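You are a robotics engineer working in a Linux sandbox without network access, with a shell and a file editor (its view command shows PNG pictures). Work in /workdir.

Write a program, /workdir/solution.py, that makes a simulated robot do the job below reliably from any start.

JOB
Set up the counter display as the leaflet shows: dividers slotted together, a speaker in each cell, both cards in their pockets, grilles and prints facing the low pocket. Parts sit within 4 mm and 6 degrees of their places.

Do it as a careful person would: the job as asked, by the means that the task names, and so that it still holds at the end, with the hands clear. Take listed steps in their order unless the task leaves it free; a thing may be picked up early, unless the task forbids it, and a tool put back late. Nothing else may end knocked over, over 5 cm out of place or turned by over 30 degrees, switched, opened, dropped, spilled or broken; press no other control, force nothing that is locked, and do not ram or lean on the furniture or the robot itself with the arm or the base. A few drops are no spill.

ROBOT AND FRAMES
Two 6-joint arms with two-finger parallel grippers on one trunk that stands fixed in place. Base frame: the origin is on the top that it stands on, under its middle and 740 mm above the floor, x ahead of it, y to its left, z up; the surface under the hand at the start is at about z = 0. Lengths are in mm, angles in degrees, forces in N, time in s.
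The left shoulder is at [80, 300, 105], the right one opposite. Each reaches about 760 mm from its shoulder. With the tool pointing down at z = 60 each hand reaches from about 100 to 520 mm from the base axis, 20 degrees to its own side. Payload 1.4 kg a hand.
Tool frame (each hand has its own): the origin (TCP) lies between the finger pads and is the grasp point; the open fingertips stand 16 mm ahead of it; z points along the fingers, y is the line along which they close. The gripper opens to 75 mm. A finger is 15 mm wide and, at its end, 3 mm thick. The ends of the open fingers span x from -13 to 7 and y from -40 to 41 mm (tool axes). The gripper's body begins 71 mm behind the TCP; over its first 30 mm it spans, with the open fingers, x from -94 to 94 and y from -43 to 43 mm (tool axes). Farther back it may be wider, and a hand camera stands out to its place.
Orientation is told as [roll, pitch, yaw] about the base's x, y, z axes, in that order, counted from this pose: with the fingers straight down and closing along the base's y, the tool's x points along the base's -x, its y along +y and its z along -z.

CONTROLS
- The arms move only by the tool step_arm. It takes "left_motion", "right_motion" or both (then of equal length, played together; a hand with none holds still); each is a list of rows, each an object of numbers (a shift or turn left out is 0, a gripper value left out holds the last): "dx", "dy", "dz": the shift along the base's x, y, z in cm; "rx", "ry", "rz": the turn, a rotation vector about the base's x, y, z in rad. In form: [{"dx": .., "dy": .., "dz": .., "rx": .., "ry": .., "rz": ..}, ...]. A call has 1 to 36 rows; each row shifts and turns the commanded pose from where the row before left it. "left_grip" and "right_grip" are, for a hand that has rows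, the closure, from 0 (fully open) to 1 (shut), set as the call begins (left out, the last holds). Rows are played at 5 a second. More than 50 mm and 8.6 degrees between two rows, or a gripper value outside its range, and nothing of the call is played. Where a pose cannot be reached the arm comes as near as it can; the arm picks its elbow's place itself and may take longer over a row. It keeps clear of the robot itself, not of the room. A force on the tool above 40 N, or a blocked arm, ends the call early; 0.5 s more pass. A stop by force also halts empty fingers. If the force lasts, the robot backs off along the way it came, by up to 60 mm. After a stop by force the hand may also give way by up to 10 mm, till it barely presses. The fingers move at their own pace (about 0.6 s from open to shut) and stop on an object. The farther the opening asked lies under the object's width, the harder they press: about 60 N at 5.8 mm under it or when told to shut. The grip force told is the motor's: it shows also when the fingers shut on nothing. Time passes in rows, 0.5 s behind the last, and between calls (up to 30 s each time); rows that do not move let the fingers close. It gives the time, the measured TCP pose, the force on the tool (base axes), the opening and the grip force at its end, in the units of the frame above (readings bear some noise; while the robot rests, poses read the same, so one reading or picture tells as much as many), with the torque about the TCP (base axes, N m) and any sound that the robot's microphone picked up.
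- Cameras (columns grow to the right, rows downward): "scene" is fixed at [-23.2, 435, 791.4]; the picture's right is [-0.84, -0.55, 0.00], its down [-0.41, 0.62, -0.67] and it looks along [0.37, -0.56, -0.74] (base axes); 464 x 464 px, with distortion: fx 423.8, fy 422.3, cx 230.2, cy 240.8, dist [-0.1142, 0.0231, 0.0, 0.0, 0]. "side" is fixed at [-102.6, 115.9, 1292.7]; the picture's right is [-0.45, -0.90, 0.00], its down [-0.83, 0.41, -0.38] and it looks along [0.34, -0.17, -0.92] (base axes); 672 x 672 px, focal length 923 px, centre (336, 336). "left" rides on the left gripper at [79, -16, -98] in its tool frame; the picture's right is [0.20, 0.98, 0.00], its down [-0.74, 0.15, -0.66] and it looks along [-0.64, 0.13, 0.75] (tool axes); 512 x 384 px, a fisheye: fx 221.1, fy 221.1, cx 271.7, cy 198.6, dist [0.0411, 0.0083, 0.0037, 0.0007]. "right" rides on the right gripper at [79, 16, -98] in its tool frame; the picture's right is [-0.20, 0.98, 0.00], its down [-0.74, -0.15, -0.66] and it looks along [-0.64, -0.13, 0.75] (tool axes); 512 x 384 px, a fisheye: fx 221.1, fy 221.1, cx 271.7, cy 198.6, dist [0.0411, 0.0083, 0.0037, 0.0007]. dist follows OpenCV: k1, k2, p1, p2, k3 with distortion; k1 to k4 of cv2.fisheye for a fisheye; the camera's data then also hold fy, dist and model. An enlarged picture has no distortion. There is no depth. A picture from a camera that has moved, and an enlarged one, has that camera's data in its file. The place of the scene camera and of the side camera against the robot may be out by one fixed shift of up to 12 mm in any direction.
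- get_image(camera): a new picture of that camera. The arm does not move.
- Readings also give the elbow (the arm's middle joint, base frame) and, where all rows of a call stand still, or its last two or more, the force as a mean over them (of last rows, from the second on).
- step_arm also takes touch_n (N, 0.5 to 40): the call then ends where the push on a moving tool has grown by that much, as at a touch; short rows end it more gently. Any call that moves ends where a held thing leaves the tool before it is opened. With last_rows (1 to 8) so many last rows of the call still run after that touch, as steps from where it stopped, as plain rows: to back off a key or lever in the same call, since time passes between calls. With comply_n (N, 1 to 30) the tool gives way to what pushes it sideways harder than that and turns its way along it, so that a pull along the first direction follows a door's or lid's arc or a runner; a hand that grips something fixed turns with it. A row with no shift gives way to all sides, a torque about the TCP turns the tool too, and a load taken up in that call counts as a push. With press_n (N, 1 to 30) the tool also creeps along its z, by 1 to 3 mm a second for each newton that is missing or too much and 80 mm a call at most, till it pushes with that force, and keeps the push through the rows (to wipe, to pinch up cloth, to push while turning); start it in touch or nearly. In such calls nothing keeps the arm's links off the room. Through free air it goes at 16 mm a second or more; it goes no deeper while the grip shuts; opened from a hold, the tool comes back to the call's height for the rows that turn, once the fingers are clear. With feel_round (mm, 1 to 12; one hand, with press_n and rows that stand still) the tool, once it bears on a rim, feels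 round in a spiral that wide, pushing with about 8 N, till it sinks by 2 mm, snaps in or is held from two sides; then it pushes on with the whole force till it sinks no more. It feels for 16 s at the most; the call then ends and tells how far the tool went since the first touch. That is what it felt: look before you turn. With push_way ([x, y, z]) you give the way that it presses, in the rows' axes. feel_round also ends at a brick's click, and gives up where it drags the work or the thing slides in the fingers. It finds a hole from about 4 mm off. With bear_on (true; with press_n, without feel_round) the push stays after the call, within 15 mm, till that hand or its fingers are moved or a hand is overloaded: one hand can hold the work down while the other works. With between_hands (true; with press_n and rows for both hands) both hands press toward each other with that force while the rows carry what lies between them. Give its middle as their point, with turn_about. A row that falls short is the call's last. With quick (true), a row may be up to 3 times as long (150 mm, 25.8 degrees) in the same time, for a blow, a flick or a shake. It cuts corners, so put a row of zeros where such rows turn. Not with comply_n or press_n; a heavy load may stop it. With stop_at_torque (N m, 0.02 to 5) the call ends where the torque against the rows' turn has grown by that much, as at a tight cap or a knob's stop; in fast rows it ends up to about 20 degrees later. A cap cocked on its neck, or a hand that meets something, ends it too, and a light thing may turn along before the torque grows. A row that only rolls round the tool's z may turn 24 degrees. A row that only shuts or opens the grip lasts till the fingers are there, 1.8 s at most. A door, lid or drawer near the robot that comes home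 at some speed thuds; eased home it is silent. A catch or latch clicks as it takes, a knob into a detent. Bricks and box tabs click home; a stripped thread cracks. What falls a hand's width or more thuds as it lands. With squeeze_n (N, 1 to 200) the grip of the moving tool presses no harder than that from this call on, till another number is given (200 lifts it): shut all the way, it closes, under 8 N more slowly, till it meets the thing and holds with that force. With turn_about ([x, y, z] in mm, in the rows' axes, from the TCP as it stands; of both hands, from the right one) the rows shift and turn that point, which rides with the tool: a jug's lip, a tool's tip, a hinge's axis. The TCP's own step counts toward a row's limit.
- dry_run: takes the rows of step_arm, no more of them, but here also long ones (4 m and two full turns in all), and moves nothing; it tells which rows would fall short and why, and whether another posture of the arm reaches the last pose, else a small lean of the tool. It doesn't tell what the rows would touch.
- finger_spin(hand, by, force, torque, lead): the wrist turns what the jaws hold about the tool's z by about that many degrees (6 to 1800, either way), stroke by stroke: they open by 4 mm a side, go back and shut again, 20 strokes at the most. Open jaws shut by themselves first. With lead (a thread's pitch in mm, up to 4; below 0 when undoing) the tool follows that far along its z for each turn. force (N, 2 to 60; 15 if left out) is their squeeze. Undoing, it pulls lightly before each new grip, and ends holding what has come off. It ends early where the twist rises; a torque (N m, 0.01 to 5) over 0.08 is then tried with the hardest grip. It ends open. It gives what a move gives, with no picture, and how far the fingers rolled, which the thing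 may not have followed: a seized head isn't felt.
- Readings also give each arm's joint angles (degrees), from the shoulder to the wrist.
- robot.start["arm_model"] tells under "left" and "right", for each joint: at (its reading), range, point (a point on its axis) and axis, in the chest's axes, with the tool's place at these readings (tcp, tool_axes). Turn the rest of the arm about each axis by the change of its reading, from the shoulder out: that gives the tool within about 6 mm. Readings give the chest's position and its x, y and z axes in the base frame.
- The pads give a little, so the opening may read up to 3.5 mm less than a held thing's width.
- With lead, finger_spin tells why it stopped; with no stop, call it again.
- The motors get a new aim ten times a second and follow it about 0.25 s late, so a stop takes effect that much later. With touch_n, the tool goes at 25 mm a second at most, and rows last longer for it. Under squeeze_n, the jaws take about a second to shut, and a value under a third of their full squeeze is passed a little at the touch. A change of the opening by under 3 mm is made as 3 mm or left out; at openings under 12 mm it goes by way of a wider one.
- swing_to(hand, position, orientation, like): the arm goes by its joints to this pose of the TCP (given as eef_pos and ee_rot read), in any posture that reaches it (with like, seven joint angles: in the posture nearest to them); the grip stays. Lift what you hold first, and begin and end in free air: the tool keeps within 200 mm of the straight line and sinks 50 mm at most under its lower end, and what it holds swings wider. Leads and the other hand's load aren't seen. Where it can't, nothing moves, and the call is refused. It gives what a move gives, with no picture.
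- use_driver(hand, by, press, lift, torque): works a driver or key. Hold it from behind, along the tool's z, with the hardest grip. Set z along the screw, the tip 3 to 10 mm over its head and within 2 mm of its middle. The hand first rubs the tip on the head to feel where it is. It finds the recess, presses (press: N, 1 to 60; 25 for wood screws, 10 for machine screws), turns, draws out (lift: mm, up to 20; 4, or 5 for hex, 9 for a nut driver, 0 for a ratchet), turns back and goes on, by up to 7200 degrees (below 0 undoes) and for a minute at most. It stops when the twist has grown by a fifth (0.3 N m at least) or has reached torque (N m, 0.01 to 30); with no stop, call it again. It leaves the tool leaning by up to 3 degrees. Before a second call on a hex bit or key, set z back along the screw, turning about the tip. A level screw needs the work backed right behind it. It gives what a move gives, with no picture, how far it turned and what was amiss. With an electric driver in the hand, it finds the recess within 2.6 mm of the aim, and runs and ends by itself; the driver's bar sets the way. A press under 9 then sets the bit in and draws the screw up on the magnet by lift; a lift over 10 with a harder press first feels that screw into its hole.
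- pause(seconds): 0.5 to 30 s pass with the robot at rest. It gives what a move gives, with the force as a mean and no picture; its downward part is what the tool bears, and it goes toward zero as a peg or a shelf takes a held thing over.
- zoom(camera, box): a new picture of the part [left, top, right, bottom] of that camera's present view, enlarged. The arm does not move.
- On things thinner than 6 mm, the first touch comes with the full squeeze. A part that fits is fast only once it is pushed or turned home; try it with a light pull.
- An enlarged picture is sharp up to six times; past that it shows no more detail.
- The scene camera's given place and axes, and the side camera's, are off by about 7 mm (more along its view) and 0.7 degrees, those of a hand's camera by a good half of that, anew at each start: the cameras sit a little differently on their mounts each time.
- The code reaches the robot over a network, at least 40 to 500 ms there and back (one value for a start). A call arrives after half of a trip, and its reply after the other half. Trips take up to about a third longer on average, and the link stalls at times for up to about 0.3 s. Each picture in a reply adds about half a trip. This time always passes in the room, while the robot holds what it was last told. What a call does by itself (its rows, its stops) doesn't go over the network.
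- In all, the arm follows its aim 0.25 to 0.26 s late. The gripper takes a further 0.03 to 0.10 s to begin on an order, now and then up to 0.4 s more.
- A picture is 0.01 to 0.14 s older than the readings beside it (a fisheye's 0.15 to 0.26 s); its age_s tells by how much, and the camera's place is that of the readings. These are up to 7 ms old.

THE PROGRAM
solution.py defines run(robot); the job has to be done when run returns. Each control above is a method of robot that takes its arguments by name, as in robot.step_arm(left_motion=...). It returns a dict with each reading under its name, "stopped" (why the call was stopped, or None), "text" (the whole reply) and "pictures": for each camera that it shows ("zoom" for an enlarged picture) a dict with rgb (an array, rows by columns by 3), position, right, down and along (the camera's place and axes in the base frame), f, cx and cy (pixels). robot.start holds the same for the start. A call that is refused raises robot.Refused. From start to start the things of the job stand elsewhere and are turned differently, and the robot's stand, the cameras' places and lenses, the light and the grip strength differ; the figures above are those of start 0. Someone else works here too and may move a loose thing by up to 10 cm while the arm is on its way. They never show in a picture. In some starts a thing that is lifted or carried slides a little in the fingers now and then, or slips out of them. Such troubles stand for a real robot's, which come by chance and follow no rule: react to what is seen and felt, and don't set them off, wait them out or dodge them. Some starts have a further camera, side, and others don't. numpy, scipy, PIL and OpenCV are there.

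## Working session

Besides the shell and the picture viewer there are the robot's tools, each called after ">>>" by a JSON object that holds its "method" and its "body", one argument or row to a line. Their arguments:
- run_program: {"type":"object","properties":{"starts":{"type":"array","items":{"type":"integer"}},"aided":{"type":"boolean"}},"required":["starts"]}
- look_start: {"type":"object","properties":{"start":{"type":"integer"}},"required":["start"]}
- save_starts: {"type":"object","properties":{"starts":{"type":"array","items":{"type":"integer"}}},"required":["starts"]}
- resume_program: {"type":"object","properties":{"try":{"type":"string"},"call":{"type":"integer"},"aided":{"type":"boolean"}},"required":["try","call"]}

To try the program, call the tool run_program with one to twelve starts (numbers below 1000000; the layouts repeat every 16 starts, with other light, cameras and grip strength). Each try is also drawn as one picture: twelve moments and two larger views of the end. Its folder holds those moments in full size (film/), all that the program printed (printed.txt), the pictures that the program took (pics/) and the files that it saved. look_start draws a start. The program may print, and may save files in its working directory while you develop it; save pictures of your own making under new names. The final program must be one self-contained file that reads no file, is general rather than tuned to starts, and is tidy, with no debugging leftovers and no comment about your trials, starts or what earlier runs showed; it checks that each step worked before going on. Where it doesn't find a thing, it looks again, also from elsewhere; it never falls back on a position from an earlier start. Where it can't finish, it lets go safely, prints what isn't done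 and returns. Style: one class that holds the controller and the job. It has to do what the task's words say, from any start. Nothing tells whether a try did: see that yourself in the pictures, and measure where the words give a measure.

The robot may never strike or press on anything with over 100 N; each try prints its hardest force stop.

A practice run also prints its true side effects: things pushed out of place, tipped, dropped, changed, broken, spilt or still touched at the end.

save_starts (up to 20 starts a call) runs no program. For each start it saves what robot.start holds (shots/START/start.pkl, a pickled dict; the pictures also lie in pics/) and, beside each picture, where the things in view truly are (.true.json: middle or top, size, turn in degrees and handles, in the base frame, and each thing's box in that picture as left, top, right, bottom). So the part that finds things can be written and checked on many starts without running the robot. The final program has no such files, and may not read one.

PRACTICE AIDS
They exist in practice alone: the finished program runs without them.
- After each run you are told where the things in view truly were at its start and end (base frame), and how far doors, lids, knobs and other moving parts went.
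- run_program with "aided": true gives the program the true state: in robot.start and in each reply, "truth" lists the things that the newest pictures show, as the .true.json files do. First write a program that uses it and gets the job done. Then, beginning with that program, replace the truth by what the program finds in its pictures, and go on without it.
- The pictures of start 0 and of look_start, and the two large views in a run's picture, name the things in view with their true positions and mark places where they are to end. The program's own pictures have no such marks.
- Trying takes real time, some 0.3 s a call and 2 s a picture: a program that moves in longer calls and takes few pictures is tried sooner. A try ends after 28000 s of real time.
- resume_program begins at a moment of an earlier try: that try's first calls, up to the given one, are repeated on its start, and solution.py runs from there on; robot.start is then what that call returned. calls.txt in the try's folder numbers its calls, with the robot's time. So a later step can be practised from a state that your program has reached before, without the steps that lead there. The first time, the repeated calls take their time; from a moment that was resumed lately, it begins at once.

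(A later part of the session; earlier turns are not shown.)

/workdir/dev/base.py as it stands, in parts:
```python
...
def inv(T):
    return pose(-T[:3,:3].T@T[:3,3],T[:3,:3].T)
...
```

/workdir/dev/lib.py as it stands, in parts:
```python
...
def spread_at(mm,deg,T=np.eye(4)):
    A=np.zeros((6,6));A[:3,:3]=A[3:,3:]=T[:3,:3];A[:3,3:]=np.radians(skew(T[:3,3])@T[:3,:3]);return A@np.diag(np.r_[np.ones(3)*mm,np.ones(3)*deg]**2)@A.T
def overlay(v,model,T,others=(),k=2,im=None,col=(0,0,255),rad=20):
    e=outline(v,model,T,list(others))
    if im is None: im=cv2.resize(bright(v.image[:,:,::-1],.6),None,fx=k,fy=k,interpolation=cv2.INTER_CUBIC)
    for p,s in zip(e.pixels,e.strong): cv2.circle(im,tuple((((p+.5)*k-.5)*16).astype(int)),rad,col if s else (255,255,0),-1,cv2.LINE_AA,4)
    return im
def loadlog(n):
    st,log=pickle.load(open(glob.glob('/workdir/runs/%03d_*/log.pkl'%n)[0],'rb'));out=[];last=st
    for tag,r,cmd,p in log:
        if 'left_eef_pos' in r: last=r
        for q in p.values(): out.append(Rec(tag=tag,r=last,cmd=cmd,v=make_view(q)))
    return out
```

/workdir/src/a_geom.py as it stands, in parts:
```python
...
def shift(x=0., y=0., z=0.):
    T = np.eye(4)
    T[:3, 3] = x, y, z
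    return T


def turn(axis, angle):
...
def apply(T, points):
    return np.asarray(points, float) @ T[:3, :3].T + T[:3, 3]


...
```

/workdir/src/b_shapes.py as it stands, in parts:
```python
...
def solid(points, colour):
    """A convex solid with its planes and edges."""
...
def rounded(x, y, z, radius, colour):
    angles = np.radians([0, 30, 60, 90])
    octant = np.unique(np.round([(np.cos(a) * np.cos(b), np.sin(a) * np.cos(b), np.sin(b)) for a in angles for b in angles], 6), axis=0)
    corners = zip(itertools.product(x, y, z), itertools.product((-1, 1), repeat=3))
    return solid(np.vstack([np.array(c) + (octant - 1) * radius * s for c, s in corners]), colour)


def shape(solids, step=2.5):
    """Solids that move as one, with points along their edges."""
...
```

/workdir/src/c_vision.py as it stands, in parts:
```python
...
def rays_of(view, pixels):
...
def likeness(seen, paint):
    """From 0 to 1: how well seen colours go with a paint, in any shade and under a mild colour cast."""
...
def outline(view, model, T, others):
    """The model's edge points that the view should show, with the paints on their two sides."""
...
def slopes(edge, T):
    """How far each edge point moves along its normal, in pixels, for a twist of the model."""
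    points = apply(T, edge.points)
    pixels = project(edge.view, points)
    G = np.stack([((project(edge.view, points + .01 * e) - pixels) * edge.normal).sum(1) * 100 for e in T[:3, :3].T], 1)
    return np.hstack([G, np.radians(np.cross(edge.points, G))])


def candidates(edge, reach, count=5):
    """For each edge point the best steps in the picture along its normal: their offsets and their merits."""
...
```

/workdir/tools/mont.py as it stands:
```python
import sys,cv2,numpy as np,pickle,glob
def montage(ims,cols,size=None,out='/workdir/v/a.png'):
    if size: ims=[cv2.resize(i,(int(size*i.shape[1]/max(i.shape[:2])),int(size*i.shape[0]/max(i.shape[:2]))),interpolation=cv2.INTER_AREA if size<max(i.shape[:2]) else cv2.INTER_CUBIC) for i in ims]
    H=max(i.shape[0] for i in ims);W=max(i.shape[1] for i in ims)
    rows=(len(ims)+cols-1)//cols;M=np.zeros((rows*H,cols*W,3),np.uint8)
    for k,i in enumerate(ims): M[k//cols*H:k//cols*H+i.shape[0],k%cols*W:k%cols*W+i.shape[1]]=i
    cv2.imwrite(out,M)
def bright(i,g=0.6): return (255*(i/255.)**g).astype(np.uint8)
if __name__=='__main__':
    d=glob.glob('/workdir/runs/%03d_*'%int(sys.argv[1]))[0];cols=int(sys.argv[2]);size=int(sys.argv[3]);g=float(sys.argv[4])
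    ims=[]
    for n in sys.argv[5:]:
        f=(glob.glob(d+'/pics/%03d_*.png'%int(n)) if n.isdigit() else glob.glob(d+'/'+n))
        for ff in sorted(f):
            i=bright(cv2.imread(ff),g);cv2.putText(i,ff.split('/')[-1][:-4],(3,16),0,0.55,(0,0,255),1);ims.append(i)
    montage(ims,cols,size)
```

```bash
cd /workdir; cat src/b_shapes.py src/c_vision.py dev/lib.py
```

```text
# ---------------------------------------------------------------- solid models

def solid(points, colour):
    """A convex solid with its planes and edges."""
    points = np.array(points, float)
    hull = ConvexHull(points)
    normals = hull.equations[:, :3]
    edges = [(*points[np.delete(hull.simplices[i], k)], normals[i], normals[j])
             for i, row in enumerate(hull.neighbors) for k, j in enumerate(row)
             if i < j and normals[i] @ normals[j] < .9995]
    planes = np.unique(hull.equations.round(5), axis=0)
    lo, hi = points.min(0), points.max(0)
    return Rec(normals=planes[:, :3], offsets=-planes[:, 3], colour=np.array(colour, float), edges=edges, lo=lo, hi=hi)


def box(x, y, z, colour):
    return solid(list(itertools.product(x, y, z)), colour)


def plate(outline, thickness, colour):
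    """An upright plate with a convex outline in x and z."""
    return solid([(x, y, z) for x, z in outline for y in (-thickness / 2, thickness / 2)], colour)


def rounded(x, y, z, radius, colour):
    angles = np.radians([0, 30, 60, 90])
    octant = np.unique(np.round([(np.cos(a) * np.cos(b), np.sin(a) * np.cos(b), np.sin(b)) for a in angles for b in angles], 6), axis=0)
    corners = zip(itertools.product(x, y, z), itertools.product((-1, 1), repeat=3))
    return solid(np.vstack([np.array(c) + (octant - 1) * radius * s for c, s in corners]), colour)


def shape(solids, step=2.5):
    """Solids that move as one, with points along their edges."""
    rows = []
    for part in solids:
        for a, b, n1, n2 in part.edges:
            length = norm(b - a)
            count = int(length / step + .6)
            rows += [(a + (b - a) * (k + .5) / count, (b - a) / length, n1, n2) for k in range(count)]
    points, along, n1, n2 = np.array(rows).transpose(1, 0, 2)
    return Rec(solids=solids, points=points, along=along, n1=n1, n2=n2,
               lo=np.min([s.lo for s in solids], 0), hi=np.max([s.hi for s in solids], 0))


def cast(bodies, rays):
    """Distance, colour and body number of what unit rays from the origin hit; bodies are (shape, pose)."""
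    near, colour, owner = np.full(len(rays), np.inf), np.full((len(rays), 3), np.nan), np.full(len(rays), -1)
    for number, (model, T) in enumerate(bodies):
        origin, local = inv(T)[:3, 3], rays @ T[:3, :3]
        for part in model.solids:
            middle, radius = (part.lo + part.hi) / 2 - origin, norm(part.hi - part.lo) / 2
            i = np.flatnonzero(local @ middle > np.sqrt(middle @ middle - radius ** 2) if norm(middle) > radius else near > 0)
            if len(i):
                slope = part.normals @ local[i].T + 1e-12
                t = (part.offsets - part.normals @ origin)[:, None] / slope
                enter, leave = np.where(slope < 0, t, -np.inf).max(0), np.where(slope > 0, t, np.inf).min(0)
                hit = (enter < leave) & (enter > 0) & (enter < near[i])
                near[i[hit]], colour[i[hit]], owner[i[hit]] = enter[hit], part.colour, number
    return near, colour, owner


NAVY, WHITE, GREY, SLATE, DARK = (36, 48, 66), (205, 203, 196), (62, 62, 60), (60, 62, 66), (45, 46, 48)
BROWN, ORANGE, GOLD = (165, 118, 72), (165, 68, 24), (135, 112, 18)
PAINT = {'red': (150, 32, 28), 'yellow': (185, 145, 22), 'blue': (30, 70, 140)}


def tray_shape():
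    parts = [box((-113.5, 113.5), (-61.1, 61.1), (0, 4), WHITE),
             box((-113.5, 113.5), (-61.1, -58.1), (4, 30), NAVY), box((-113.5, 113.5), (58.1, 61.1), (4, 42), NAVY)]
    for s in (-1, 1):
        parts.append(box((s * 110.6, s * 113.5), (-58.1, 58.1), (4, 30), NAVY))
        parts += [box((s * 106.15, s * 110.6), (t * 2.1, t * 58.1), (4, 30), NAVY) for t in (-1, 1)]
    for t, half, top in ((1, 101.7, 42), (-1, 46.7, 18)):
        parts.append(box((-half - 3, half + 3), (t * 65.25, t * 68.25), (0, top), NAVY))
        parts.append(box((-half, half), (t * 61.1, t * 65.25), (0, 4), NAVY))
        parts += [box((s * half, s * (half + 3)), (t * 61.1, t * 65.25), (0, top), NAVY) for s in (-1, 1)]
    return shape(parts)


def hand_shape(opening):
    """The fingers and the gripper's body in the tool frame."""
    sections = ((14.5, -6.5, 5.2, 0, 3), (-13.4, -30.5, 6.1, .9, 7.6), (-47.1, -59.7, 5.7, 2.9, 22.3), (-64, -94, 5.7, 4, 26))
    parts = []
    for s in (-1, 1):
        rings = [[(x, s * (opening / 2 + y), z) for x in (back, front) for y in (inner, outer)]
                 for z, back, front, inner, outer in sections]
        parts += [solid(a + b, GREY) for a, b in zip(rings, rings[1:])]
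    return shape(parts, 2.)


# ---------------------------------------------------------------- pictures

def make_view(picture):
    T = shift(*picture['position'])
    T[:3, :3] = Rotation.from_matrix(np.column_stack([picture[k] for k in ('right', 'down', 'along')])).as_matrix()
    return Rec(image=np.asarray(picture['rgb'], np.float32), pose=T, dist=picture.get('dist'),
               fisheye=picture.get('model') == 'fisheye', f=np.array([picture['f'], picture.get('fy', picture['f'])]),
               centre=np.array([picture['cx'], picture['cy']]) - .5)


def project(view, points):
    """Pixels of points in the camera's frame."""
    r = np.hypot(points[..., 0], points[..., 1]) + 1e-9
    t = np.arctan2(r, points[..., 2]) if view.fisheye else r / np.maximum(points[..., 2], r / 5)
    return points[..., :2] * (t * distortion(view, t) / r)[..., None] * view.f + view.centre


def distortion(view, t):
    if view.dist is None:
        return 1.
    terms = view.dist if view.fisheye else view.dist[:2]
    return 1 + sum(k * t ** (2 * i + 2) for i, k in enumerate(terms))


def rays_of(view, pixels):
    m = (np.asarray(pixels, float) - view.centre) / view.f
    r = t = norm(m, axis=-1) + 1e-9
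    for _ in range(8):
        t = r / distortion(view, t)
    t = t if view.fisheye else np.arctan(t)
    return np.concatenate([m * (np.sin(t) / r)[..., None], np.cos(t)[..., None]], -1)


def in_view(view, points, border=4):
    pixels = project(view, points)
    return ((points[..., 2] > .45 * norm(points, axis=-1)) & (pixels > border).all(-1)
            & (pixels < np.array(view.image.shape[1::-1]) - 1 - border).all(-1))


def colours_at(view, pixels):
    return cv2.remap(view.image, np.float32(pixels), None, cv2.INTER_LINEAR, borderMode=cv2.BORDER_REPLICATE)


def likeness(seen, paint):
    """From 0 to 1: how well seen colours go with a paint, in any shade and under a mild colour cast."""
    a, b = np.log(seen + 12.), np.log(np.asarray(paint) + 12.)
    light = a.mean(-1) - b.mean(-1)
    a, b = a - a.mean(-1, keepdims=True), b - b.mean(-1, keepdims=True)
    depth = norm(b, axis=-1)
    along = (a * b).sum(-1) / (depth + 1e-6) - depth
    across = np.maximum(((a - b) ** 2).sum(-1) - along ** 2, 0)
    return np.exp(-.5 * ((light / .55) ** 2 + (along / (.13 + .35 * depth)) ** 2 + across / (.12 + .08 * depth) ** 2))


def outline(view, model, T, others):
    """The model's edge points that the view should show, with the paints on their two sides."""
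    points = apply(T, model.points)
    front1, front2 = (((n @ T[:3, :3].T) * points).sum(1) < 0 for n in (model.n1, model.n2))
    sharp = (model.n1 * model.n2).sum(1) < .75
    i = np.flatnonzero(((front1 != front2) | (front1 & sharp)) & in_view(view, points))
    reach = norm(points[i], axis=1)
    rays = points[i] / reach[:, None]
    side = np.cross(model.along[i] @ T[:3, :3].T, rays)
    bodies = [(model, T)] + others
    keep = (norm(side, axis=1) > .12) & (cast(bodies, rays)[0] > reach - .3)
    i, reach, rays, side = i[keep], reach[keep], rays[keep], side[keep]
    side *= (.2 / reach / norm(side, axis=1))[:, None]
    (near_a, paint_a, _), (near_b, paint_b, _) = cast(bodies, rays + side), cast(bodies, rays - side)
    strong = ~(np.abs(paint_a - paint_b).sum(1) < 25)
    ahead = [buried(model, model.points[i] + .1 * (a * model.n1[i] + b * model.n2[i])) for a, b in ((1, -1), (-1, 1), (1, 1))]
    seam = (ahead[0] != ahead[1]) & ~ahead[2]
    keep = (strong | ~seam) & np.isfinite(np.minimum(near_a, near_b))
    i, rays, side = i[keep], rays[keep], side[keep]
    pixels = project(view, rays)
    tangent = project(view, points[i] + .1 * model.along[i] @ T[:3, :3].T) - pixels
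    normal = tangent[:, ::-1] * (1, -1) / norm(tangent, axis=1)[:, None]
    normal *= np.sign(((project(view, rays + side) - pixels) * normal).sum(1))[:, None]
    return Rec(view=view, points=model.points[i], pixels=pixels, normal=normal, strong=strong[keep],
               paints=(paint_a[keep], paint_b[keep]), scale=view.f[0] / reach[keep])


def buried(model, points):
    return np.any([(points @ s.normals.T <= s.offsets).all(1) for s in model.solids], 0)


def slopes(edge, T):
    """How far each edge point moves along its normal, in pixels, for a twist of the model."""
    points = apply(T, edge.points)
    pixels = project(edge.view, points)
    G = np.stack([((project(edge.view, points + .01 * e) - pixels) * edge.normal).sum(1) * 100 for e in T[:3, :3].T], 1)
    return np.hstack([G, np.radians(np.cross(edge.points, G))])


def candidates(edge, reach, count=5):
    """For each edge point the best steps in the picture along its normal: their offsets and their merits."""
    step = .5 if reach < 12 else 1.
    s = np.arange(-int(reach) - 4, int(reach) + 4.1, step)
    line = edge.pixels[:, None] + edge.normal[:, None] * s[:, None]
    tangent = edge.normal[:, None, ::-1] * (1, -1)
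    profile = sum(colours_at(edge.view, line + tangent * k) for k in (-2, -.7, .7, 2)) / 4
    rise = norm(gaussian_filter1d(profile, .8 / step, axis=1, order=1), axis=2) / step
    rows, k = np.nonzero((rise[:, 1:-1] >= rise[:, :-2]) & (rise[:, 1:-1] > rise[:, 2:]) & (rise[:, 1:-1] > 1.5) & (np.abs(s[1:-1]) <= reach))
    k += 1
    gap = int(2 / step)
    seen = profile[rows, k + gap], profile[rows, k - gap]
    merit = rise[rows, k] / (rise[rows, k] + 2 + .04 * profile[rows, k].mean(1))
    for colour, paint, other in zip(seen, edge.paints, edge.paints[::-1]):
        merit *= .03 + np.where(np.isnan(paint[rows, 0]), 1 - .8 * likeness(colour, other[rows]), likeness(colour, paint[rows]))
    low, top, high = (rise[rows, k + j] for j in (-1, 0, 1))
    offsets, merits = np.zeros((2,) + rise.shape)
    offsets[rows, k], merits[rows, k] = s[k] + step * .5 * (low - high) / (low - 2 * top + high), merit
    best = np.argsort(-merits, axis=1)[:, :count]
    return np.take_along_axis(offsets, best, 1), np.take_along_axis(merits, best, 1)


def fit(views, model, prior, spread, others=(), start=None):
    """The model's pose in the camera's frame, from a prior pose with the covariance `spread` of its twist.

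    Gives the pose, what the edges tell about it (information and gradient) and the share of edges found.
    """
    T, stiff, rng = prior if start is None else start, np.linalg.inv(spread), np.random.default_rng(0)
    search = spread
    for _ in range(6):
        edges = [e for e in (outline(v, model, T, list(others)) for v in views) if len(e.points) > 2]
        if sum(e.strong.sum() for e in edges) < 12:
            return None
        J = np.vstack([slopes(e, T) for e in edges])
        strong, scale = (np.concatenate([getattr(e, k) for e in edges]) for k in ('strong', 'scale'))
        wobble = np.sqrt(np.percentile(((J @ search) * J).sum(1), 90))
        last = wobble < 1.2
        offsets, merits = (np.vstack(a) for a in zip(*(candidates(e, np.clip(3 * wobble, 3, 90)) for e in edges)))
        merits *= np.where(strong, 1, .5)[:, None]
        pull = untwist(inv(prior) @ T)
        use = np.arange(0, len(J), 1 if last else 1 + len(J) // 500)
        tries = np.zeros((1, 6)) if last else np.vstack([np.zeros(6), rng.multivariate_normal(np.zeros(6), search, 23)])
        blurs = [1.5, 1., .8, .6, .6] if last else np.repeat(np.geomspace(max(wobble / 1.5, 1.5), max(wobble / 10, .8), 5), 3)
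        for blur in blurs:
            miss = offsets[use] - (tries @ J[use].T)[..., None]
            near = merits[use] * np.exp(-.5 * (miss / blur) ** 2)
            total = near.sum(2) + .03
            weight = min(1, 150 / len(use)) / (blur ** 2 + (.08 * scale[use]) ** 2)
            info = np.einsum('kn,ni,nj->kij', weight * near.sum(2) / total, J[use], J[use], optimize=True)
            slope = (weight * (near * miss).sum(2) / total) @ J[use]
            score = np.log(total).sum(1) * min(1, 150 / len(use)) - .5 * (((tries + pull) @ stiff) * (tries + pull)).sum(1)
            steps = np.linalg.solve(info + stiff, (slope - (tries + pull) @ stiff)[..., None])[..., 0]
            tries += steps
        best = score.argmax()
        T = T @ twist(tries[best])
        if last:
            found = (merits * (np.abs(miss[0]) < 1 + .15 * scale[:, None])).max(1) > .06
            return Rec(pose=T, info=info[0], slope=slope[0] - info[0] @ steps[0], share=found[strong].mean(),
                       count=int(found.sum()), edges=edges, found=found)
        search = search * max(.05, (.9 / wobble) ** 2) if wobble > 4 else search * (.9 / wobble) ** 2
    return None


import sys,pickle,glob,time
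sys.path.insert(0,'/workdir/tools')
for _f in sorted(glob.glob('/workdir/src/[a-c]_*.py')): exec(compile(open(_f).read(),_f,'exec'))
from mont import montage,bright
np.set_printoptions(precision=2,suppress=True,linewidth=170)
def read_pose(r,h):
    T=shift(*r[h+'_eef_pos']);T[:3,:3]=Rotation.from_euler('xyz',r[h+'_ee_rot'],degrees=True).as_matrix();return T@DOWN
def spread_at(mm,deg,T=np.eye(4)):
    A=np.zeros((6,6));A[:3,:3]=A[3:,3:]=T[:3,:3];A[:3,3:]=np.radians(skew(T[:3,3])@T[:3,:3]);return A@np.diag(np.r_[np.ones(3)*mm,np.ones(3)*deg]**2)@A.T
def overlay(v,model,T,others=(),k=2,im=None,col=(0,0,255),rad=20):
    e=outline(v,model,T,list(others))
    if im is None: im=cv2.resize(bright(v.image[:,:,::-1],.6),None,fx=k,fy=k,interpolation=cv2.INTER_CUBIC)
    for p,s in zip(e.pixels,e.strong): cv2.circle(im,tuple((((p+.5)*k-.5)*16).astype(int)),rad,col if s else (255,255,0),-1,cv2.LINE_AA,4)
    return im
def loadlog(n):
    st,log=pickle.load(open(glob.glob('/workdir/runs/%03d_*/log.pkl'%n)[0],'rb'));out=[];last=st
    for tag,r,cmd,p in log:
        if 'left_eef_pos' in r: last=r
        for q in p.values(): out.append(Rec(tag=tag,r=last,cmd=cmd,v=make_view(q)))
    return out
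```

```bash
cd /workdir; cat dev/base.py dev/exp1.py dev/run2.py dev/an2.py dev/an3.py; ls runs; cat tools/truth.py; python3 tools/truth.py 3
```

```text
import numpy as np, cv2, pickle, time
from scipy.spatial.transform import Rotation as Rot
np.set_printoptions(precision=2,suppress=True,linewidth=170)
DOWN=np.diag([-1.,1.,-1.])
SIGN={'left':-1,'right':1}
def rot(axis,deg):
    v=np.zeros(3); v['xyz'.index(axis)]=np.radians(deg); return Rot.from_rotvec(v).as_matrix()
def pose(p=(0,0,0),R=None):
    T=np.eye(4); T[:3,3]=p
    if R is not None: T[:3,:3]=R
    return T
def inv(T):
    return pose(-T[:3,:3].T@T[:3,3],T[:3,:3].T)
def rv(R): return Rot.from_matrix(R[:3,:3]).as_rotvec()
def tool(p,yaw=0,tilt=0,roll=0):
    return pose(p,rot('z',yaw)@rot('y',-tilt)@rot('x',roll)@DOWN)
def read_pose(r,h):
    return pose(r[h+'_eef_pos'],Rot.from_euler('xyz',r[h+'_ee_rot'],degrees=True).as_matrix()@DOWN)
def fk(h,q):
    s=SIGN[h]
    T=pose((60,-300*s,105),rot('z',s*q[0]))@pose((20,0,0),rot('y',q[1]))@pose((0,0,264),rot('y',q[2]-90))@pose((245,0,60),rot('y',q[3]-90))
    T=T@pose((0,0,-74),rot('x',-s*(q[4]-90)))@pose((0,0,0),rot('z',-s*q[5]))@pose((-44,0,-166.25),DOWN)
    return T
def ik(h,T):
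    s=SIGN[h]
    W=T[:3,3]+T[:3,:3]@[-44,0,-166.25]-[60,-300*s,105]
    a=np.degrees(np.arctan2(W[1],W[0]))
    M=rot('z',-a)@T[:3,:3]@DOWN
    pitch=np.degrees(np.arctan2(M[0,2],M[2,2])); roll=-np.degrees(np.arcsin(np.clip(M[1,2],-1,1))); spin=np.degrees(np.arctan2(M[1,0],M[1,1]))
    r=np.hypot(W[0],W[1])-20+74*np.sin(np.radians(pitch)); z=W[2]+74*np.cos(np.radians(pitch))
    d=np.hypot(r,z); L1,L2=264.,np.hypot(245,60)
    if d>=L1+L2 or d<=abs(L1-L2): return None
    q2=np.degrees(np.arctan2(r,z)-np.arccos((L1*L1+d*d-L2*L2)/(2*L1*d)))
    q3=180-np.degrees(np.arccos((L1*L1+L2*L2-d*d)/(2*L1*L2)))+np.degrees(np.arctan2(60,245))
    q4=pitch-q2-q3+180
    return np.array([s*a,q2,q3,q4,90-s*roll,-s*spin])
LO=np.array([-148,-88,2,-88,2,-118.]);HI=np.array([173,118,175,88,178,118.])
def margin(h,T):
    q=ik(h,T)
    return -99 if q is None else min((q-LO).min(),(HI-q).min())
def joints(r,h): return np.array(r[h+'_joint angles'])[[0,1,3,4,5,6]]
class X:
    def __init__(s,robot):
        s.r=robot; s.last=robot.start; s.cmd={h:read_pose(robot.start,h) for h in SIGN}; s.log=[]; s.n=0
    def rec(s,r,tag):
        s.last=r if 'left_eef_pos' in r else s.last
        s.log.append((tag,{k:v for k,v in r.items() if k!='pictures'},{h:s.cmd[h].copy() for h in SIGN},r['pictures']))
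        return r
    def rows(s,h,Ts):
        out=[];c=s.cmd[h]
        for T in Ts:
            d=(T[:3,3]-c[:3,3])/10;w=rv(T[:3,:3]@c[:3,:3].T);c=T
            out.append(dict(zip(('dx','dy','dz','rx','ry','rz'),map(float,list(d)+list(w)))))
        s.cmd[h]=c
        return out
    def go(s,h,T,step=30,hold=1,joint=True,show=True,**kw):
        a=s.cmd[h]
        n=int(np.ceil(max(1e-3,np.linalg.norm(T[:3,3]-a[:3,3])/step,np.degrees(np.linalg.norm(rv(T[:3,:3]@a[:3,:3].T)))/6.5)))
        if joint:
            qa,qb=ik(h,a),ik(h,T); Ts=[fk(h,qa+(qb-qa)*(i+1)/n) for i in range(n)]
        else:
            w=rv(T[:3,:3]@a[:3,:3].T);Ts=[pose(a[:3,3]+(T[:3,3]-a[:3,3])*(i+1)/n,Rot.from_rotvec(w*(i+1)/n).as_matrix()@a[:3,:3]) for i in range(n)]
        Ts+=[T]*hold
        while Ts:
            r=s.rec(s.r.step_arm(**{h+'_motion':s.rows(h,Ts[:36])},**kw),'go '+h);Ts=Ts[36:]
        if show: s.show(h)
        return r
    def show(s,h):
        r=s.last;M=read_pose(r,h);T=s.cmd[h]
        print('%.1f'%r['clock'],h[0],'cmd',T[:3,3],'err',M[:3,3]-T[:3,3],np.degrees(rv(M[:3,:3]@T[:3,:3].T)),'dq',ik(h,M)-ik(h,T),'F',r[h+'_wrist_force'],r['stopped'] or '',[k for k in r if 'reach' in k] or '')
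    def zoom(s,cam,box,tag=''):
        return s.rec(s.r.zoom(camera=cam,box=[int(b) for b in box]),'zoom %s %s'%(cam,tag))['pictures']['zoom']
    def img(s,cam,tag=''):
        return s.rec(s.r.get_image(camera=cam),'img %s %s'%(cam,tag))['pictures'][cam]
    def zoomat(s,cam,p,size,tag=''):
        c=s.r.start['pictures'][cam];d=np.array(p)-c['position']
        u=c['f']*d@c['right']/(d@c['along'])+c['cx'];v=c['f']*d@c['down']/(d@c['along'])+c['cy'];k=c['f']*size/2/(d@c['along'])
        W=c['rgb'].shape[0];k=min(k,W/2);u,v=np.clip([u,v],k,W-k)
        return s.zoom(cam,[u-k,v-k,u+k,v+k],tag)
    def save(s): pickle.dump((s.r.start,s.log),open('log.pkl','wb'))
def run(robot):
    x=X(robot);rng=np.random.default_rng(1)
    try:
        x.go('left',tool((380,300,200),0,20),show=False);x.go('right',tool((380,-300,230),0,25),show=False)
        c=robot.start['pictures']['scene']['position'];p=np.array([355,400,260.])
        d=(c-p)/np.linalg.norm(c-p);roll=np.degrees(np.arcsin(d[2]))
        for spin in (0,90,-90):
            T=tool(p,0,0,roll)@pose((0,0,0),rot('z',spin))
            for t in range(0,60,5):
                T=pose(p,rot('x',roll)@rot('y',-t)@DOWN@rot('z',spin))
                if margin('left',T)>4: break
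            print(spin,t,ik('left',T))
            x.go('left',T,show=False,left_grip=0)
            P=read_pose(x.last,'left')
            x.zoomat('scene',(P@[-10,0,-50,1])[:3],260,'hand');x.zoomat('scene',(P@[-10,0,-30,1])[:3],130,'finger')
        x.go('left',tool((300,330,200),30,20),show=False)
        for g in (0,.28,.6,.96,1):
            x.go('left',x.cmd['left'],left_grip=g,hold=5,show=False);print(g,x.last['left_grip_width'])
            x.img('left','grip');x.zoom('left',[80,84,380,384],'grip');x.zoom('left',[180,110,360,290],'grip')
        x.go('left',x.cmd['left'],left_grip=0,hold=3,show=False)
        for cam in('side','scene'):
            x.zoomat(cam,(365,-140,40),330,'rack')
            for p in ((300,-124,25),(430,-124,25)): x.zoomat(cam,p,150,'rack')
            for p in ((162,220,34),(433,109,34),(264,205,34)): x.zoomat(cam,p,120,'speaker')
        tray=np.array([228,28,0.])
        for h in ('left','right'):
            n=0
            while n<16:
                yaw=-SIGN[h]*-60+rng.uniform(-110,110);tilt=rng.uniform(-10,30);roll=rng.uniform(-15,15)
                T=tool(tray+rot('z',yaw)@[rng.uniform(-10,50),rng.uniform(-30,30),rng.uniform(100,190)],yaw,tilt,roll)
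                if margin(h,T)<3: continue
                if n==0: x.go(h,tool((280,-SIGN[h]*150,240),SIGN[h]*35,25),show=False)
                n+=1;x.go(h,T,show=False,hold=2);x.zoom(h,[110,0,410,300],'tray')
            x.go(h,tool((280,-SIGN[h]*150,240),SIGN[h]*35,25),show=False)
            if h=='left': x.go(h,tool((300,330,200),30,20),show=False)
        for T in (tool((330,-20,90),-70,-10),tool((420,-110,90),0,0),tool((340,-110,90),0,0)):
            if margin('right',T)>1:
                x.go('right',tool((300,-40,180),0,20),show=False)
                x.go('right',T);x.zoom('right',[110,0,410,300],'rack');x.zoom('right',[170,0,350,180],'rack')
    finally: x.save()
exec(open('/workdir/dev/lib.py').read())
W=shift(228,28,0)@turn('z',173);S=tray_shape();H=hand_shape(75);out=[];ims=[]
for o in loadlog(6):
    if o.tag.startswith('zoom') and o.tag.endswith(' tray'):
        h=o.tag.split()[1];v=o.v;Tr=read_pose(o.r,h);X=inv(v.pose)@Tr;t=time.time()
        f=fit([v],S,inv(v.pose)@W,spread_at(12,2.5,inv(W)@Tr),[(H,X)])
        C=W@inv(f.pose);out.append((h,ik(h,Tr),ik(h,o.cmd[h]),Tr,v.pose,C,1-f.share,f.count));ims.append(overlay(v,S,f.pose,[(H,X)]))
        print(h[0],f.count,'%.2f %.2fs'%(f.share,time.time()-t),np.sqrt(np.diag(np.linalg.inv(f.info))).round(2).max(),end=' | ')
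pickle.dump(out,open('/workdir/v/arm3.pkl','wb'));montage(ims,8,250)
exec(open('/workdir/dev/base.py').read());exec(open('/workdir/dev/vis.py').read())
from scipy.optimize import least_squares
out=pickle.load(open('/workdir/v/arm3.pkl','rb'))
def frames(h,q):
    s=SIGN[h];T=[pose((60,-300*s,105),rot('z',s*q[0]))];T.append(T[-1]@pose((20,0,0),rot('y',q[1])));T.append(T[-1]@pose((0,0,264),rot('y',q[2]-90)));T.append(T[-1]@pose((245,0,60),rot('y',q[3]-90)))
    T.append(T[-1]@pose((0,0,-74),rot('x',-s*(q[4]-90))));T.append(T[-1]@pose((0,0,0),rot('z',-s*q[5])))
    ax=[T[0][:3,2]*s,T[1][:3,1],T[2][:3,1],T[3][:3,1],-s*T[4][:3,0],-s*T[5][:3,2]];return T,ax
def grav(h,q):
    T,ax=frames(h,q);m=[0,1.2,1.0,.45,.4,.6];c=[(0,0,0),(0,0,130),(130,0,50),(10,0,-55),(0,0,-30),(0,0,-80)]
    return np.array([sum(ax[i]@np.cross(apply(T[j],np.array(c[j]))-T[i][:3,3],[0,0,-9.8e-3*m[j]]) for j in range(i,6)) for i in range(6)])
for h in SIGN:
    O=[o for o in out if o[0]==h and o[6]<.5]
    for mode in range(4):
        def res(x):
            R=[]
            for _,q,qc,Tr,Cr,C,*_ in O:
                q=ik(h,inv(inv(Tr)@Cr@np.eye(4)@inv(Cr))@np.eye(4)) if 0 else ik(h,Tr)
                dq=x[:6]+(mode>0)*x[18:24]*grav(h,q)+(mode>1)*x[24:30]*np.tanh((qc-q)/.15)+(mode>2)*x[30:36]*np.tanh(grav(h,q)/.03)
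                Cm=twist(x[12:18]*[1,1,1,.01745,.01745,.01745])@fk(h,q+dq)@inv(Tr)@Cr@twist(x[6:12]*[1,1,1,.01745,.01745,.01745])
                X=inv(Cr)@Tr;e=untwist(inv(Cm@X)@C@X);R.append(e*[1,1,1,57.3*3,57.3*3,57.3*3])
            return np.r_[np.ravel(R),x*np.r_[[.1]*6,[.3]*3,[2]*3,[1,1,3,10,10,2],[.3]*6,[.5]*12]]
        o=least_squares(res,np.zeros(36),loss='soft_l1');e=o.fun[:-36].reshape(-1,6)/[1,1,1,3,3,3]
        print(h,mode,len(O),'rms',e.std(0),'\n  off',o.x[:6],'he',o.x[6:12],'base',o.x[12:18],'\n  comp',o.x[18:24],'bl',o.x[24:30],'gbl',o.x[30:])
002_start9
004_start9
005_start9
006_start3
import json,glob,sys
def truth(s, root='/workdir/shots'):
    T={}
    for f in glob.glob(f'{root}/{s}/pics/*.true.json'):
        for t in json.load(open(f))['things']:
            T[(t['name'],tuple(t['centre']))]=t
    return [T[k] for k in sorted(T)]
if __name__=='__main__':
    for s in sys.argv[1:]:
        print('---',s)
        for t in truth(s):
            print('  %-26s'%t['name'],t['centre'],t['size'],t['yaw'],t['tilt'],t['foot_top_z'],{k:v for k,v in t.items() if k not in('name','centre','size','yaw','tilt','foot_top_z','box')} or '')
--- 3
  battery pack               [245.0, -300.0, 8.0] [64.0, 22.0, 16.0] -86.0 0 [0.0, 16.0] 
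  blue display tray          [228.0, 28.0, 21.0] [227.0, 136.0, 42.0] 173.0 0 [0.0, 42.0] 
  circuit board              [375.0, -295.0, 22.0] [82.0, 44.0, 44.0] -93.0 0 [0.0, 44.0] 
  header card                [365.0, -188.0, 74.0] [200.0, 3.0, 135.0] -180.0 0 [6.0, 141.0] 
  long divider               [365.0, -156.0, 21.0] [220.0, 3.0, 30.0] -180.0 0 [6.0, 36.0] 
  price card                 [300.0, -124.0, 24.0] [90.0, 3.0, 36.0] -180.0 0 [6.0, 42.0] 
  red wireless module        [305.0, -268.0, 5.0] [24.0, 14.0, 10.0] -90.0 0 [0.0, 10.0] 
  short divider              [294.0, -92.0, 21.0] [115.0, 3.0, 30.0] -180.0 0 [6.0, 36.0] 
  short divider              [436.0, -92.0, 21.0] [115.0, 3.0, 30.0] -180.0 0 [6.0, 36.0] 
  small blue speaker         [162.0, 220.0, 34.0] [66.0, 54.0, 67.0] -126.0 0 [0.0, 67.0] 
  small blue speaker         [443.0, 427.0, 34.0] [66.0, 54.0, 67.0] 82.0 0 [0.0, 67.0] 
  small red speaker          [264.0, 205.0, 34.0] [66.0, 54.0, 67.0] -105.0 0 [0.0, 67.0] 
  small red speaker          [433.0, 109.0, 34.0] [66.0, 54.0, 67.0] -165.0 0 [0.0, 67.0] 
  small yellow speaker       [300.0, 303.0, 34.0] [66.0, 54.0, 67.0] 4.0 0 [0.0, 67.0] 
  small yellow speaker       [408.0, 280.0, 34.0] [66.0, 54.0, 67.0] 5.0 0 [0.0, 67.0] 
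  white battery clip         [305.0, -335.0, 7.0] [14.0, 29.0, 13.0] -90.0 0 [0.0, 13.0] 
```

View /workdir/start0/pics/000_side.png

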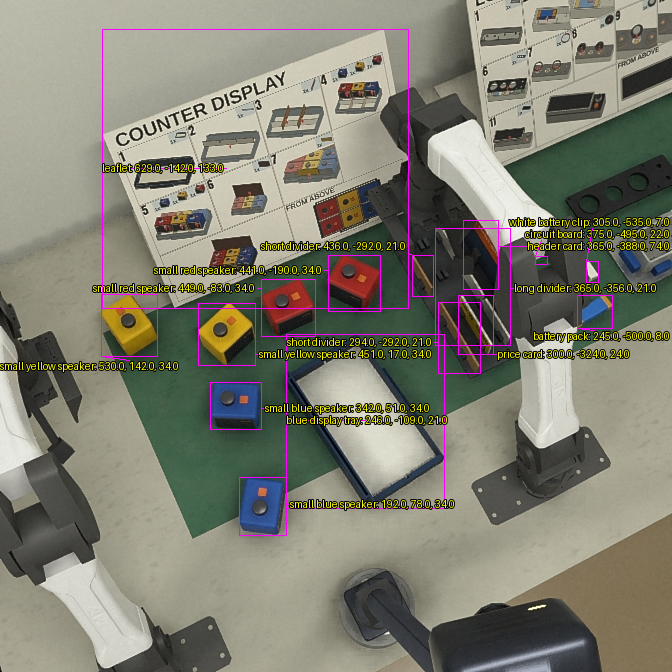

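View /workdir/v/a.png

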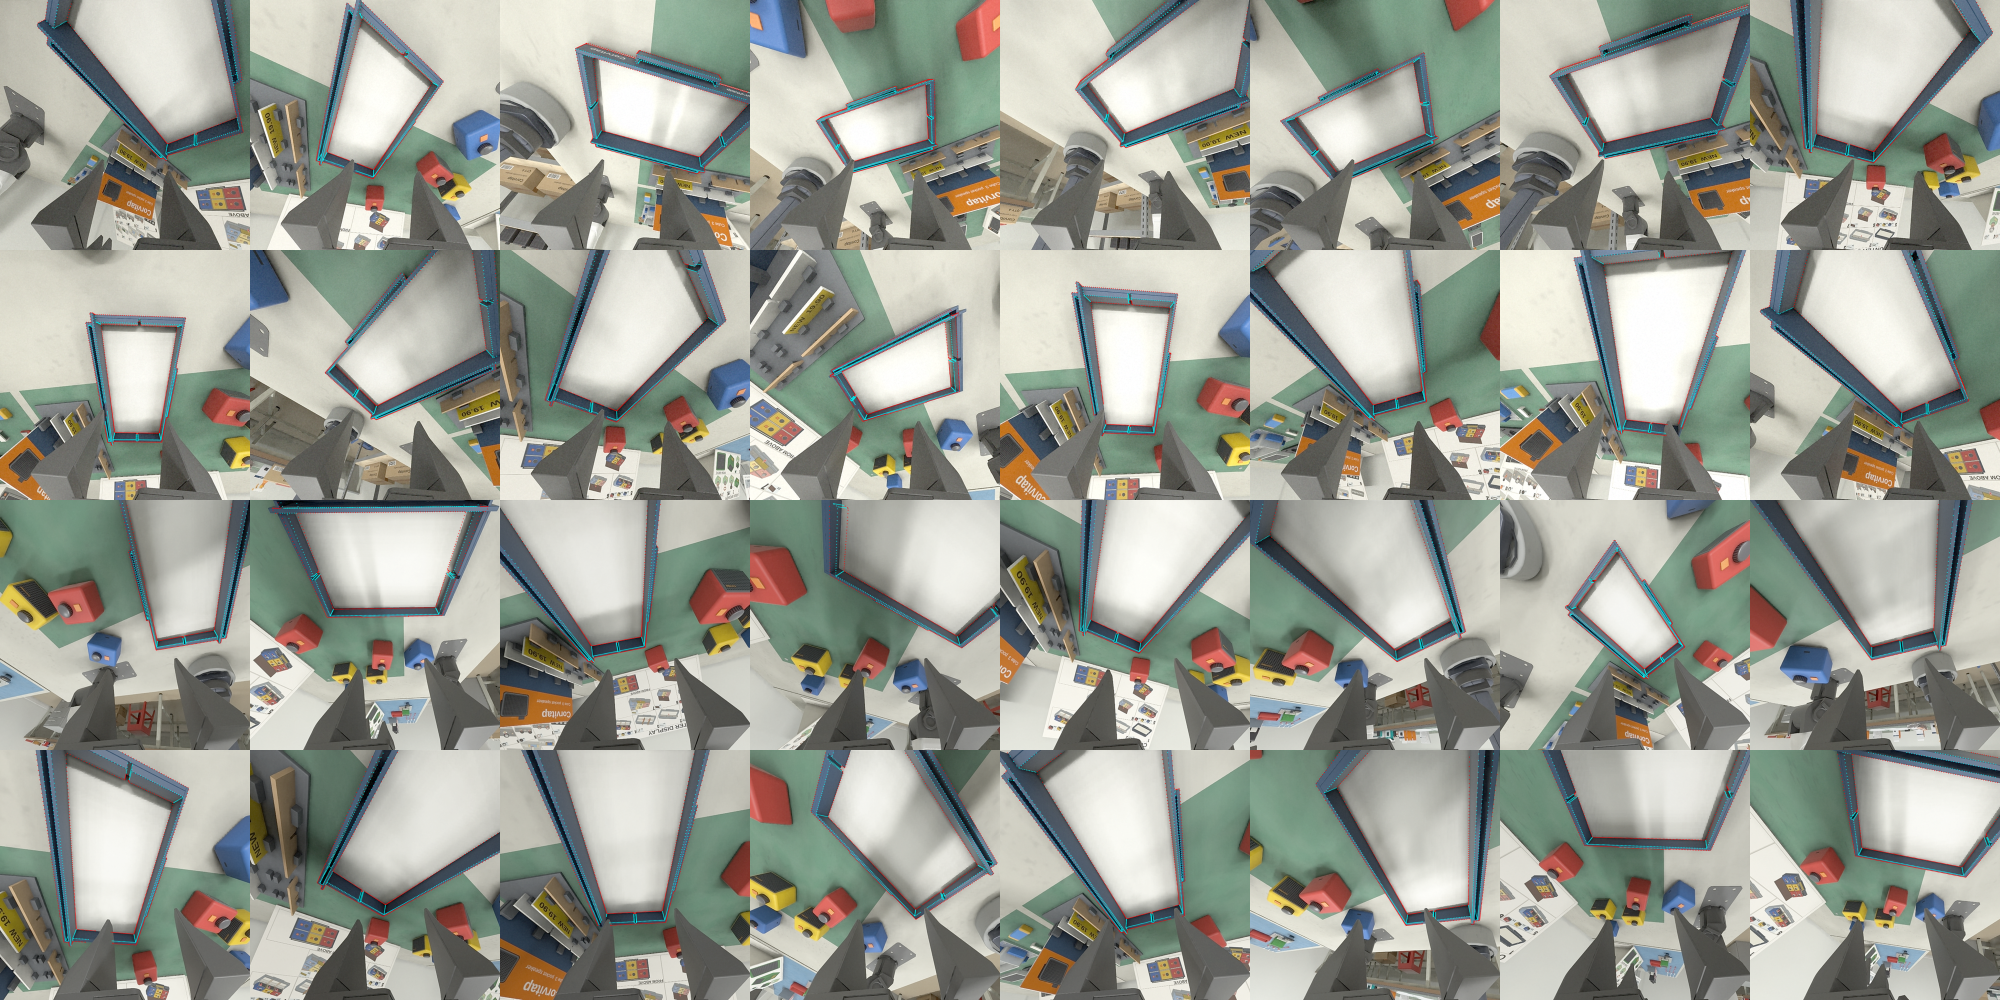

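```bash
cd /workdir; cat tools/mont.py; python3 tools/mont.py 6 3 560 0.6 41 42 43 47 48 49
```

```text
import sys,cv2,numpy as np,pickle,glob
def montage(ims,cols,size=None,out='/workdir/v/a.png'):
    if size: ims=[cv2.resize(i,(int(size*i.shape[1]/max(i.shape[:2])),int(size*i.shape[0]/max(i.shape[:2]))),interpolation=cv2.INTER_AREA if size<max(i.shape[:2]) else cv2.INTER_CUBIC) for i in ims]
    H=max(i.shape[0] for i in ims);W=max(i.shape[1] for i in ims)
    rows=(len(ims)+cols-1)//cols;M=np.zeros((rows*H,cols*W,3),np.uint8)
    for k,i in enumerate(ims): M[k//cols*H:k//cols*H+i.shape[0],k%cols*W:k%cols*W+i.shape[1]]=i
    cv2.imwrite(out,M)
def bright(i,g=0.6): return (255*(i/255.)**g).astype(np.uint8)
if __name__=='__main__':
    d=glob.glob('/workdir/runs/%03d_*'%int(sys.argv[1]))[0];cols=int(sys.argv[2]);size=int(sys.argv[3]);g=float(sys.argv[4])
    ims=[]
    for n in sys.argv[5:]:
        f=(glob.glob(d+'/pics/%03d_*.png'%int(n)) if n.isdigit() else glob.glob(d+'/'+n))
        for ff in sorted(f):
            i=bright(cv2.imread(ff),g);cv2.putText(i,ff.split('/')[-1][:-4],(3,16),0,0.55,(0,0,255),1);ims.append(i)
    montage(ims,cols,size)
```

View /workdir/v/a.png

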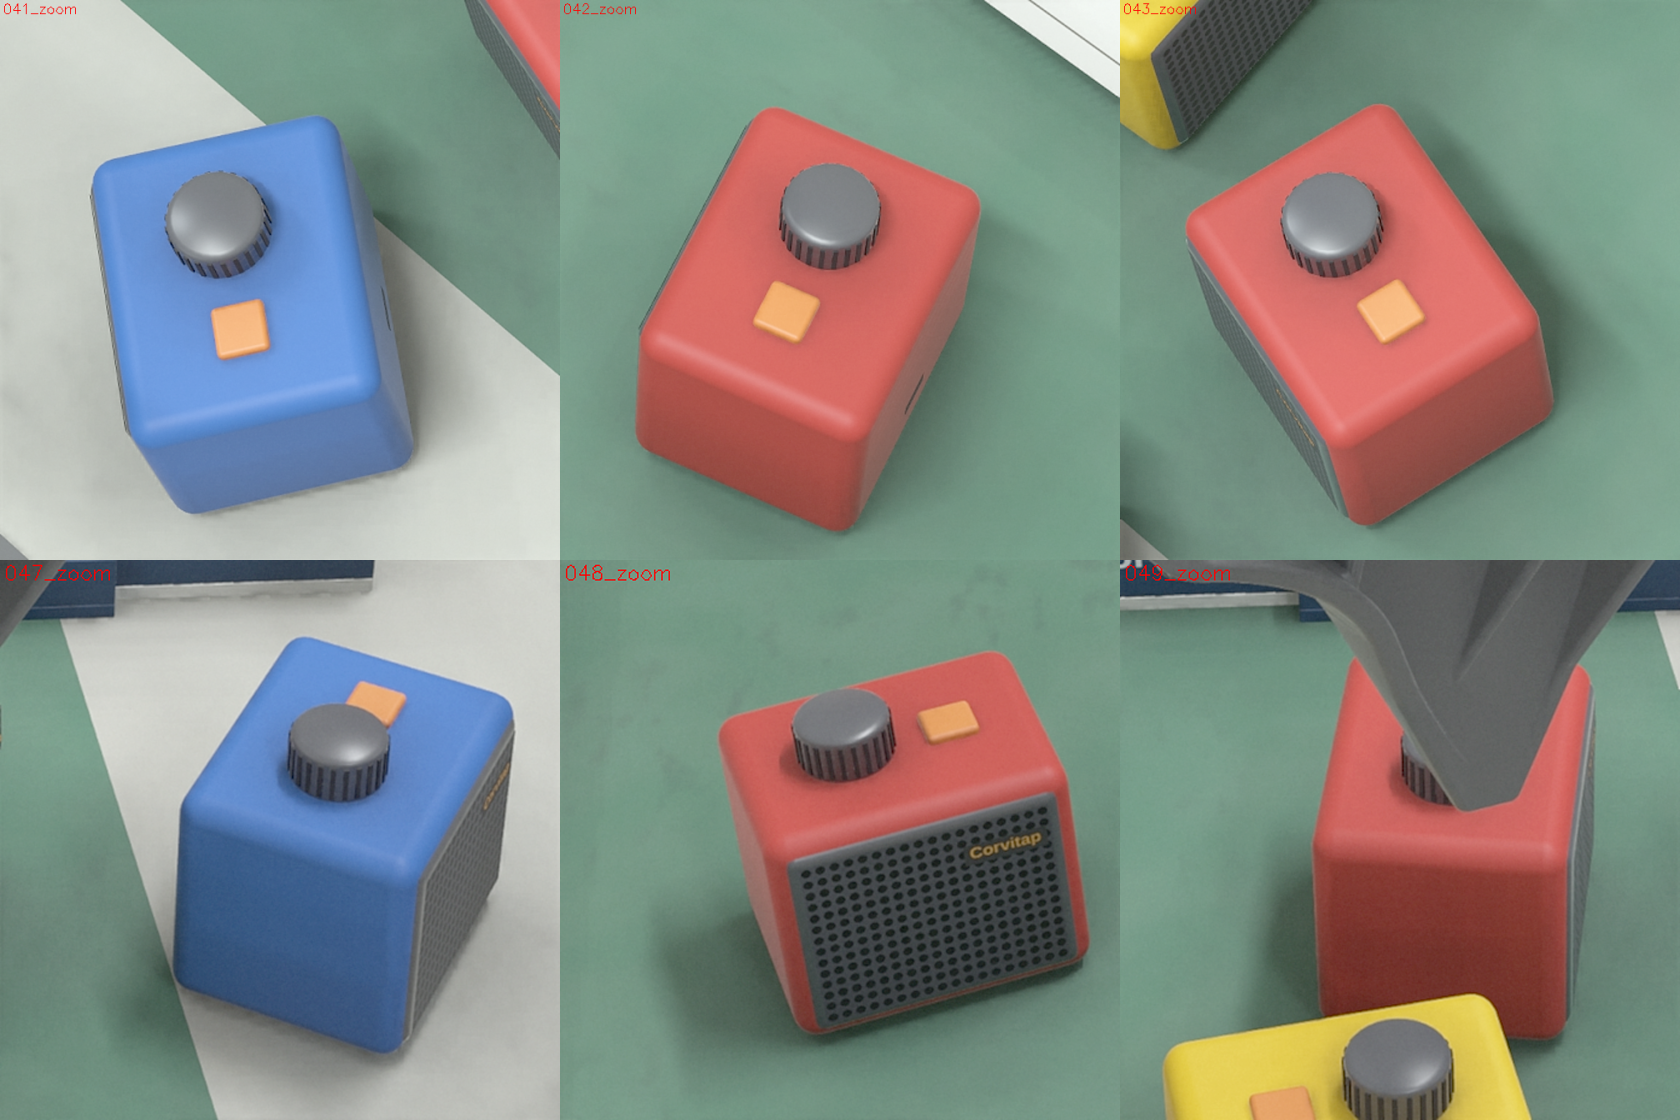

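```bash
cd /workdir; cat > dev/bundle.py <<'EOF'
from scipy.spatial import cKDTree
def bundle(fn,P,obs,sig=2.,iters=5,first=(6,1.5),fixed=(),verbose=True):
    """obs: list of Rec(v,T,others,arg); fn(P,arg)->shape"""
    names=[k for k in P if k not in fixed];P=dict(P);P0=dict(P)
    for it in range(iters):
        A=np.eye(len(names))/sig**2;b=-np.array([P[k]-P0[k] for k in names])/sig**2;cache={};rs=[]
        for o in obs:
            if o.arg not in cache:
                M=fn(P,o.arg);D=[]
                for k in names:
                    M2=fn({**P,k:P[k]+.004},o.arg);_,j=cKDTree(np.c_[M2.points,np.abs(M2.along)*3]).query(np.c_[M.points,np.abs(M.along)*3]);d=(M2.points[j]-M.points)/.004
                    d[norm(d,axis=1)>5]=0;D.append(d)
                cache[o.arg]=M,np.stack(D,2),cKDTree(M.points)
            M,D,tree=cache[o.arg]
            f=fit([o.v],M,o.T,spread_at(*(first if it==0 else (1.,.6))),o.others)
            if f is None: continue
            o.T=f.pose;o.share=f.share;e=outline(o.v,M,o.T,o.others);J=slopes(e,o.T)
            off,mer=candidates(e,np.median(e.scale)*(1.5 if it<2 else .7)+1);w=mer*np.exp(-.5*(off/(np.median(e.scale)*(1. if it<2 else .4)+.5))**2);k=w.argmax(1);r=off[np.arange(len(k)),k];w=w.max(1);w=w/(w+.03)*np.where(e.strong,1,.3)/(1+(r/(.7+e.scale*(.6 if it<2 else .15)))**2)
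            K=np.einsum('ni,nik->nk',J[:,:3],D[tree.query(e.points)[1]])
            H=(J.T*w)@J+np.eye(6)*1e-3;G=np.linalg.solve(H,(J.T*w)@np.c_[K,r]);K2=K-J@G[:,:-1];r2=r-J@G[:,-1]
            A+=(K2.T*w)@K2*.3;b+=(K2.T*w)@r2*.3;rs.append(np.sqrt((w*r2**2).sum()/w.sum()))
        x=np.linalg.solve(A,b)
        for k,d in zip(names,x): P[k]+=d
    if verbose: print('rms',np.round(rs,2));print(' '.join('%s=%.2f(%.2f)'%(k,P[k],s) for k,s in zip(names,np.sqrt(np.diag(np.linalg.inv(A))))))
    return P
EOF
cat > dev/geo_spk.py <<'EOF'
exec(open('/workdir/dev/lib.py').read());exec(open('/workdir/dev/bundle.py').read())
def spk(P,col):
    p=Rec(**P);a=np.radians(np.arange(0,360,22.5))
    knob=solid([(p.kx+p.kr*np.cos(t),p.ky+p.kr*np.sin(t),z) for t in a for z in (p.top,p.kz)],(60,62,66))
    return shape([rounded((-p.hx,p.hx),(p.y0,p.y1),(p.z0,p.top),p.r,PAINT[col]),knob,box((p.b0,p.b1),(p.by0,p.by1),(p.top,p.bz),(215,125,55)),
        box((-p.gx,p.gx),(p.gy,p.y0),(p.g0,p.g1),(40,44,46))],2.)
P=dict(hx=33,y0=-25,y1=27,z0=1,top=56,r=4.5,kx=-12,ky=1,kr=10.5,kz=67,b0=8,b1=19,by0=-4.5,by1=6.5,bz=58,gx=29,gy=-27,g0=5,g1=52)
L=[o for o in loadlog(6) if 'speaker' in o.tag];S=[('blue',162,220,-126),('red',433,109,-165),('red',264,205,-105)]*2
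obs=[Rec(v=o.v,T=inv(o.v.pose)@shift(x,y,0)@turn('z',a),others=[],arg=c) for o,(c,x,y,a) in zip(L,S)]
for o in obs:
    m=likeness(o.v.image,PAINT[o.arg])>.3;n,lab,st,ce=cv2.connectedComponentsWithStats(m.astype(np.uint8));k=st[1:,4].argmax()+1
    c=np.array([st[k,0]+st[k,2]/2,st[k,1]+st[k,3]/2]);p=apply(o.T,(0,0,29));o.T=shift(*(rays_of(o.v,c)*norm(p)-p))@o.T
    print(np.median(o.v.image[lab==k],0))
obs=obs[:5]
P=bundle(spk,P,obs,iters=7,first=(2,1.5),fixed=('hx','kz','y1'))
montage([overlay(o.v,spk(P,o.arg),o.T,k=1,rad=14) for o in obs],3,560)
EOF
python3 dev/geo_spk.py
```

```text
[ 57. 100. 187.]
[179.  56.  50.]
[194.  63.  58.]
[ 32.  60. 112.]
[169.  51.  46.]
[93. 26. 21.]
rms [0.54 0.52 0.58 0.45 0.45]
y0=-26.04(0.08) z0=2.13(0.22) top=56.90(0.16) r=4.61(0.14) kx=-9.25(0.09) ky=-0.06(0.07) kr=10.18(0.04) b0=7.94(0.13) b1=18.90(0.13) by0=-4.96(0.10) by1=5.83(0.09) bz=58.58(0.19) gx=29.02(0.08) gy=-26.99(0.09) g0=6.85(0.23) g1=52.88(0.18)
```

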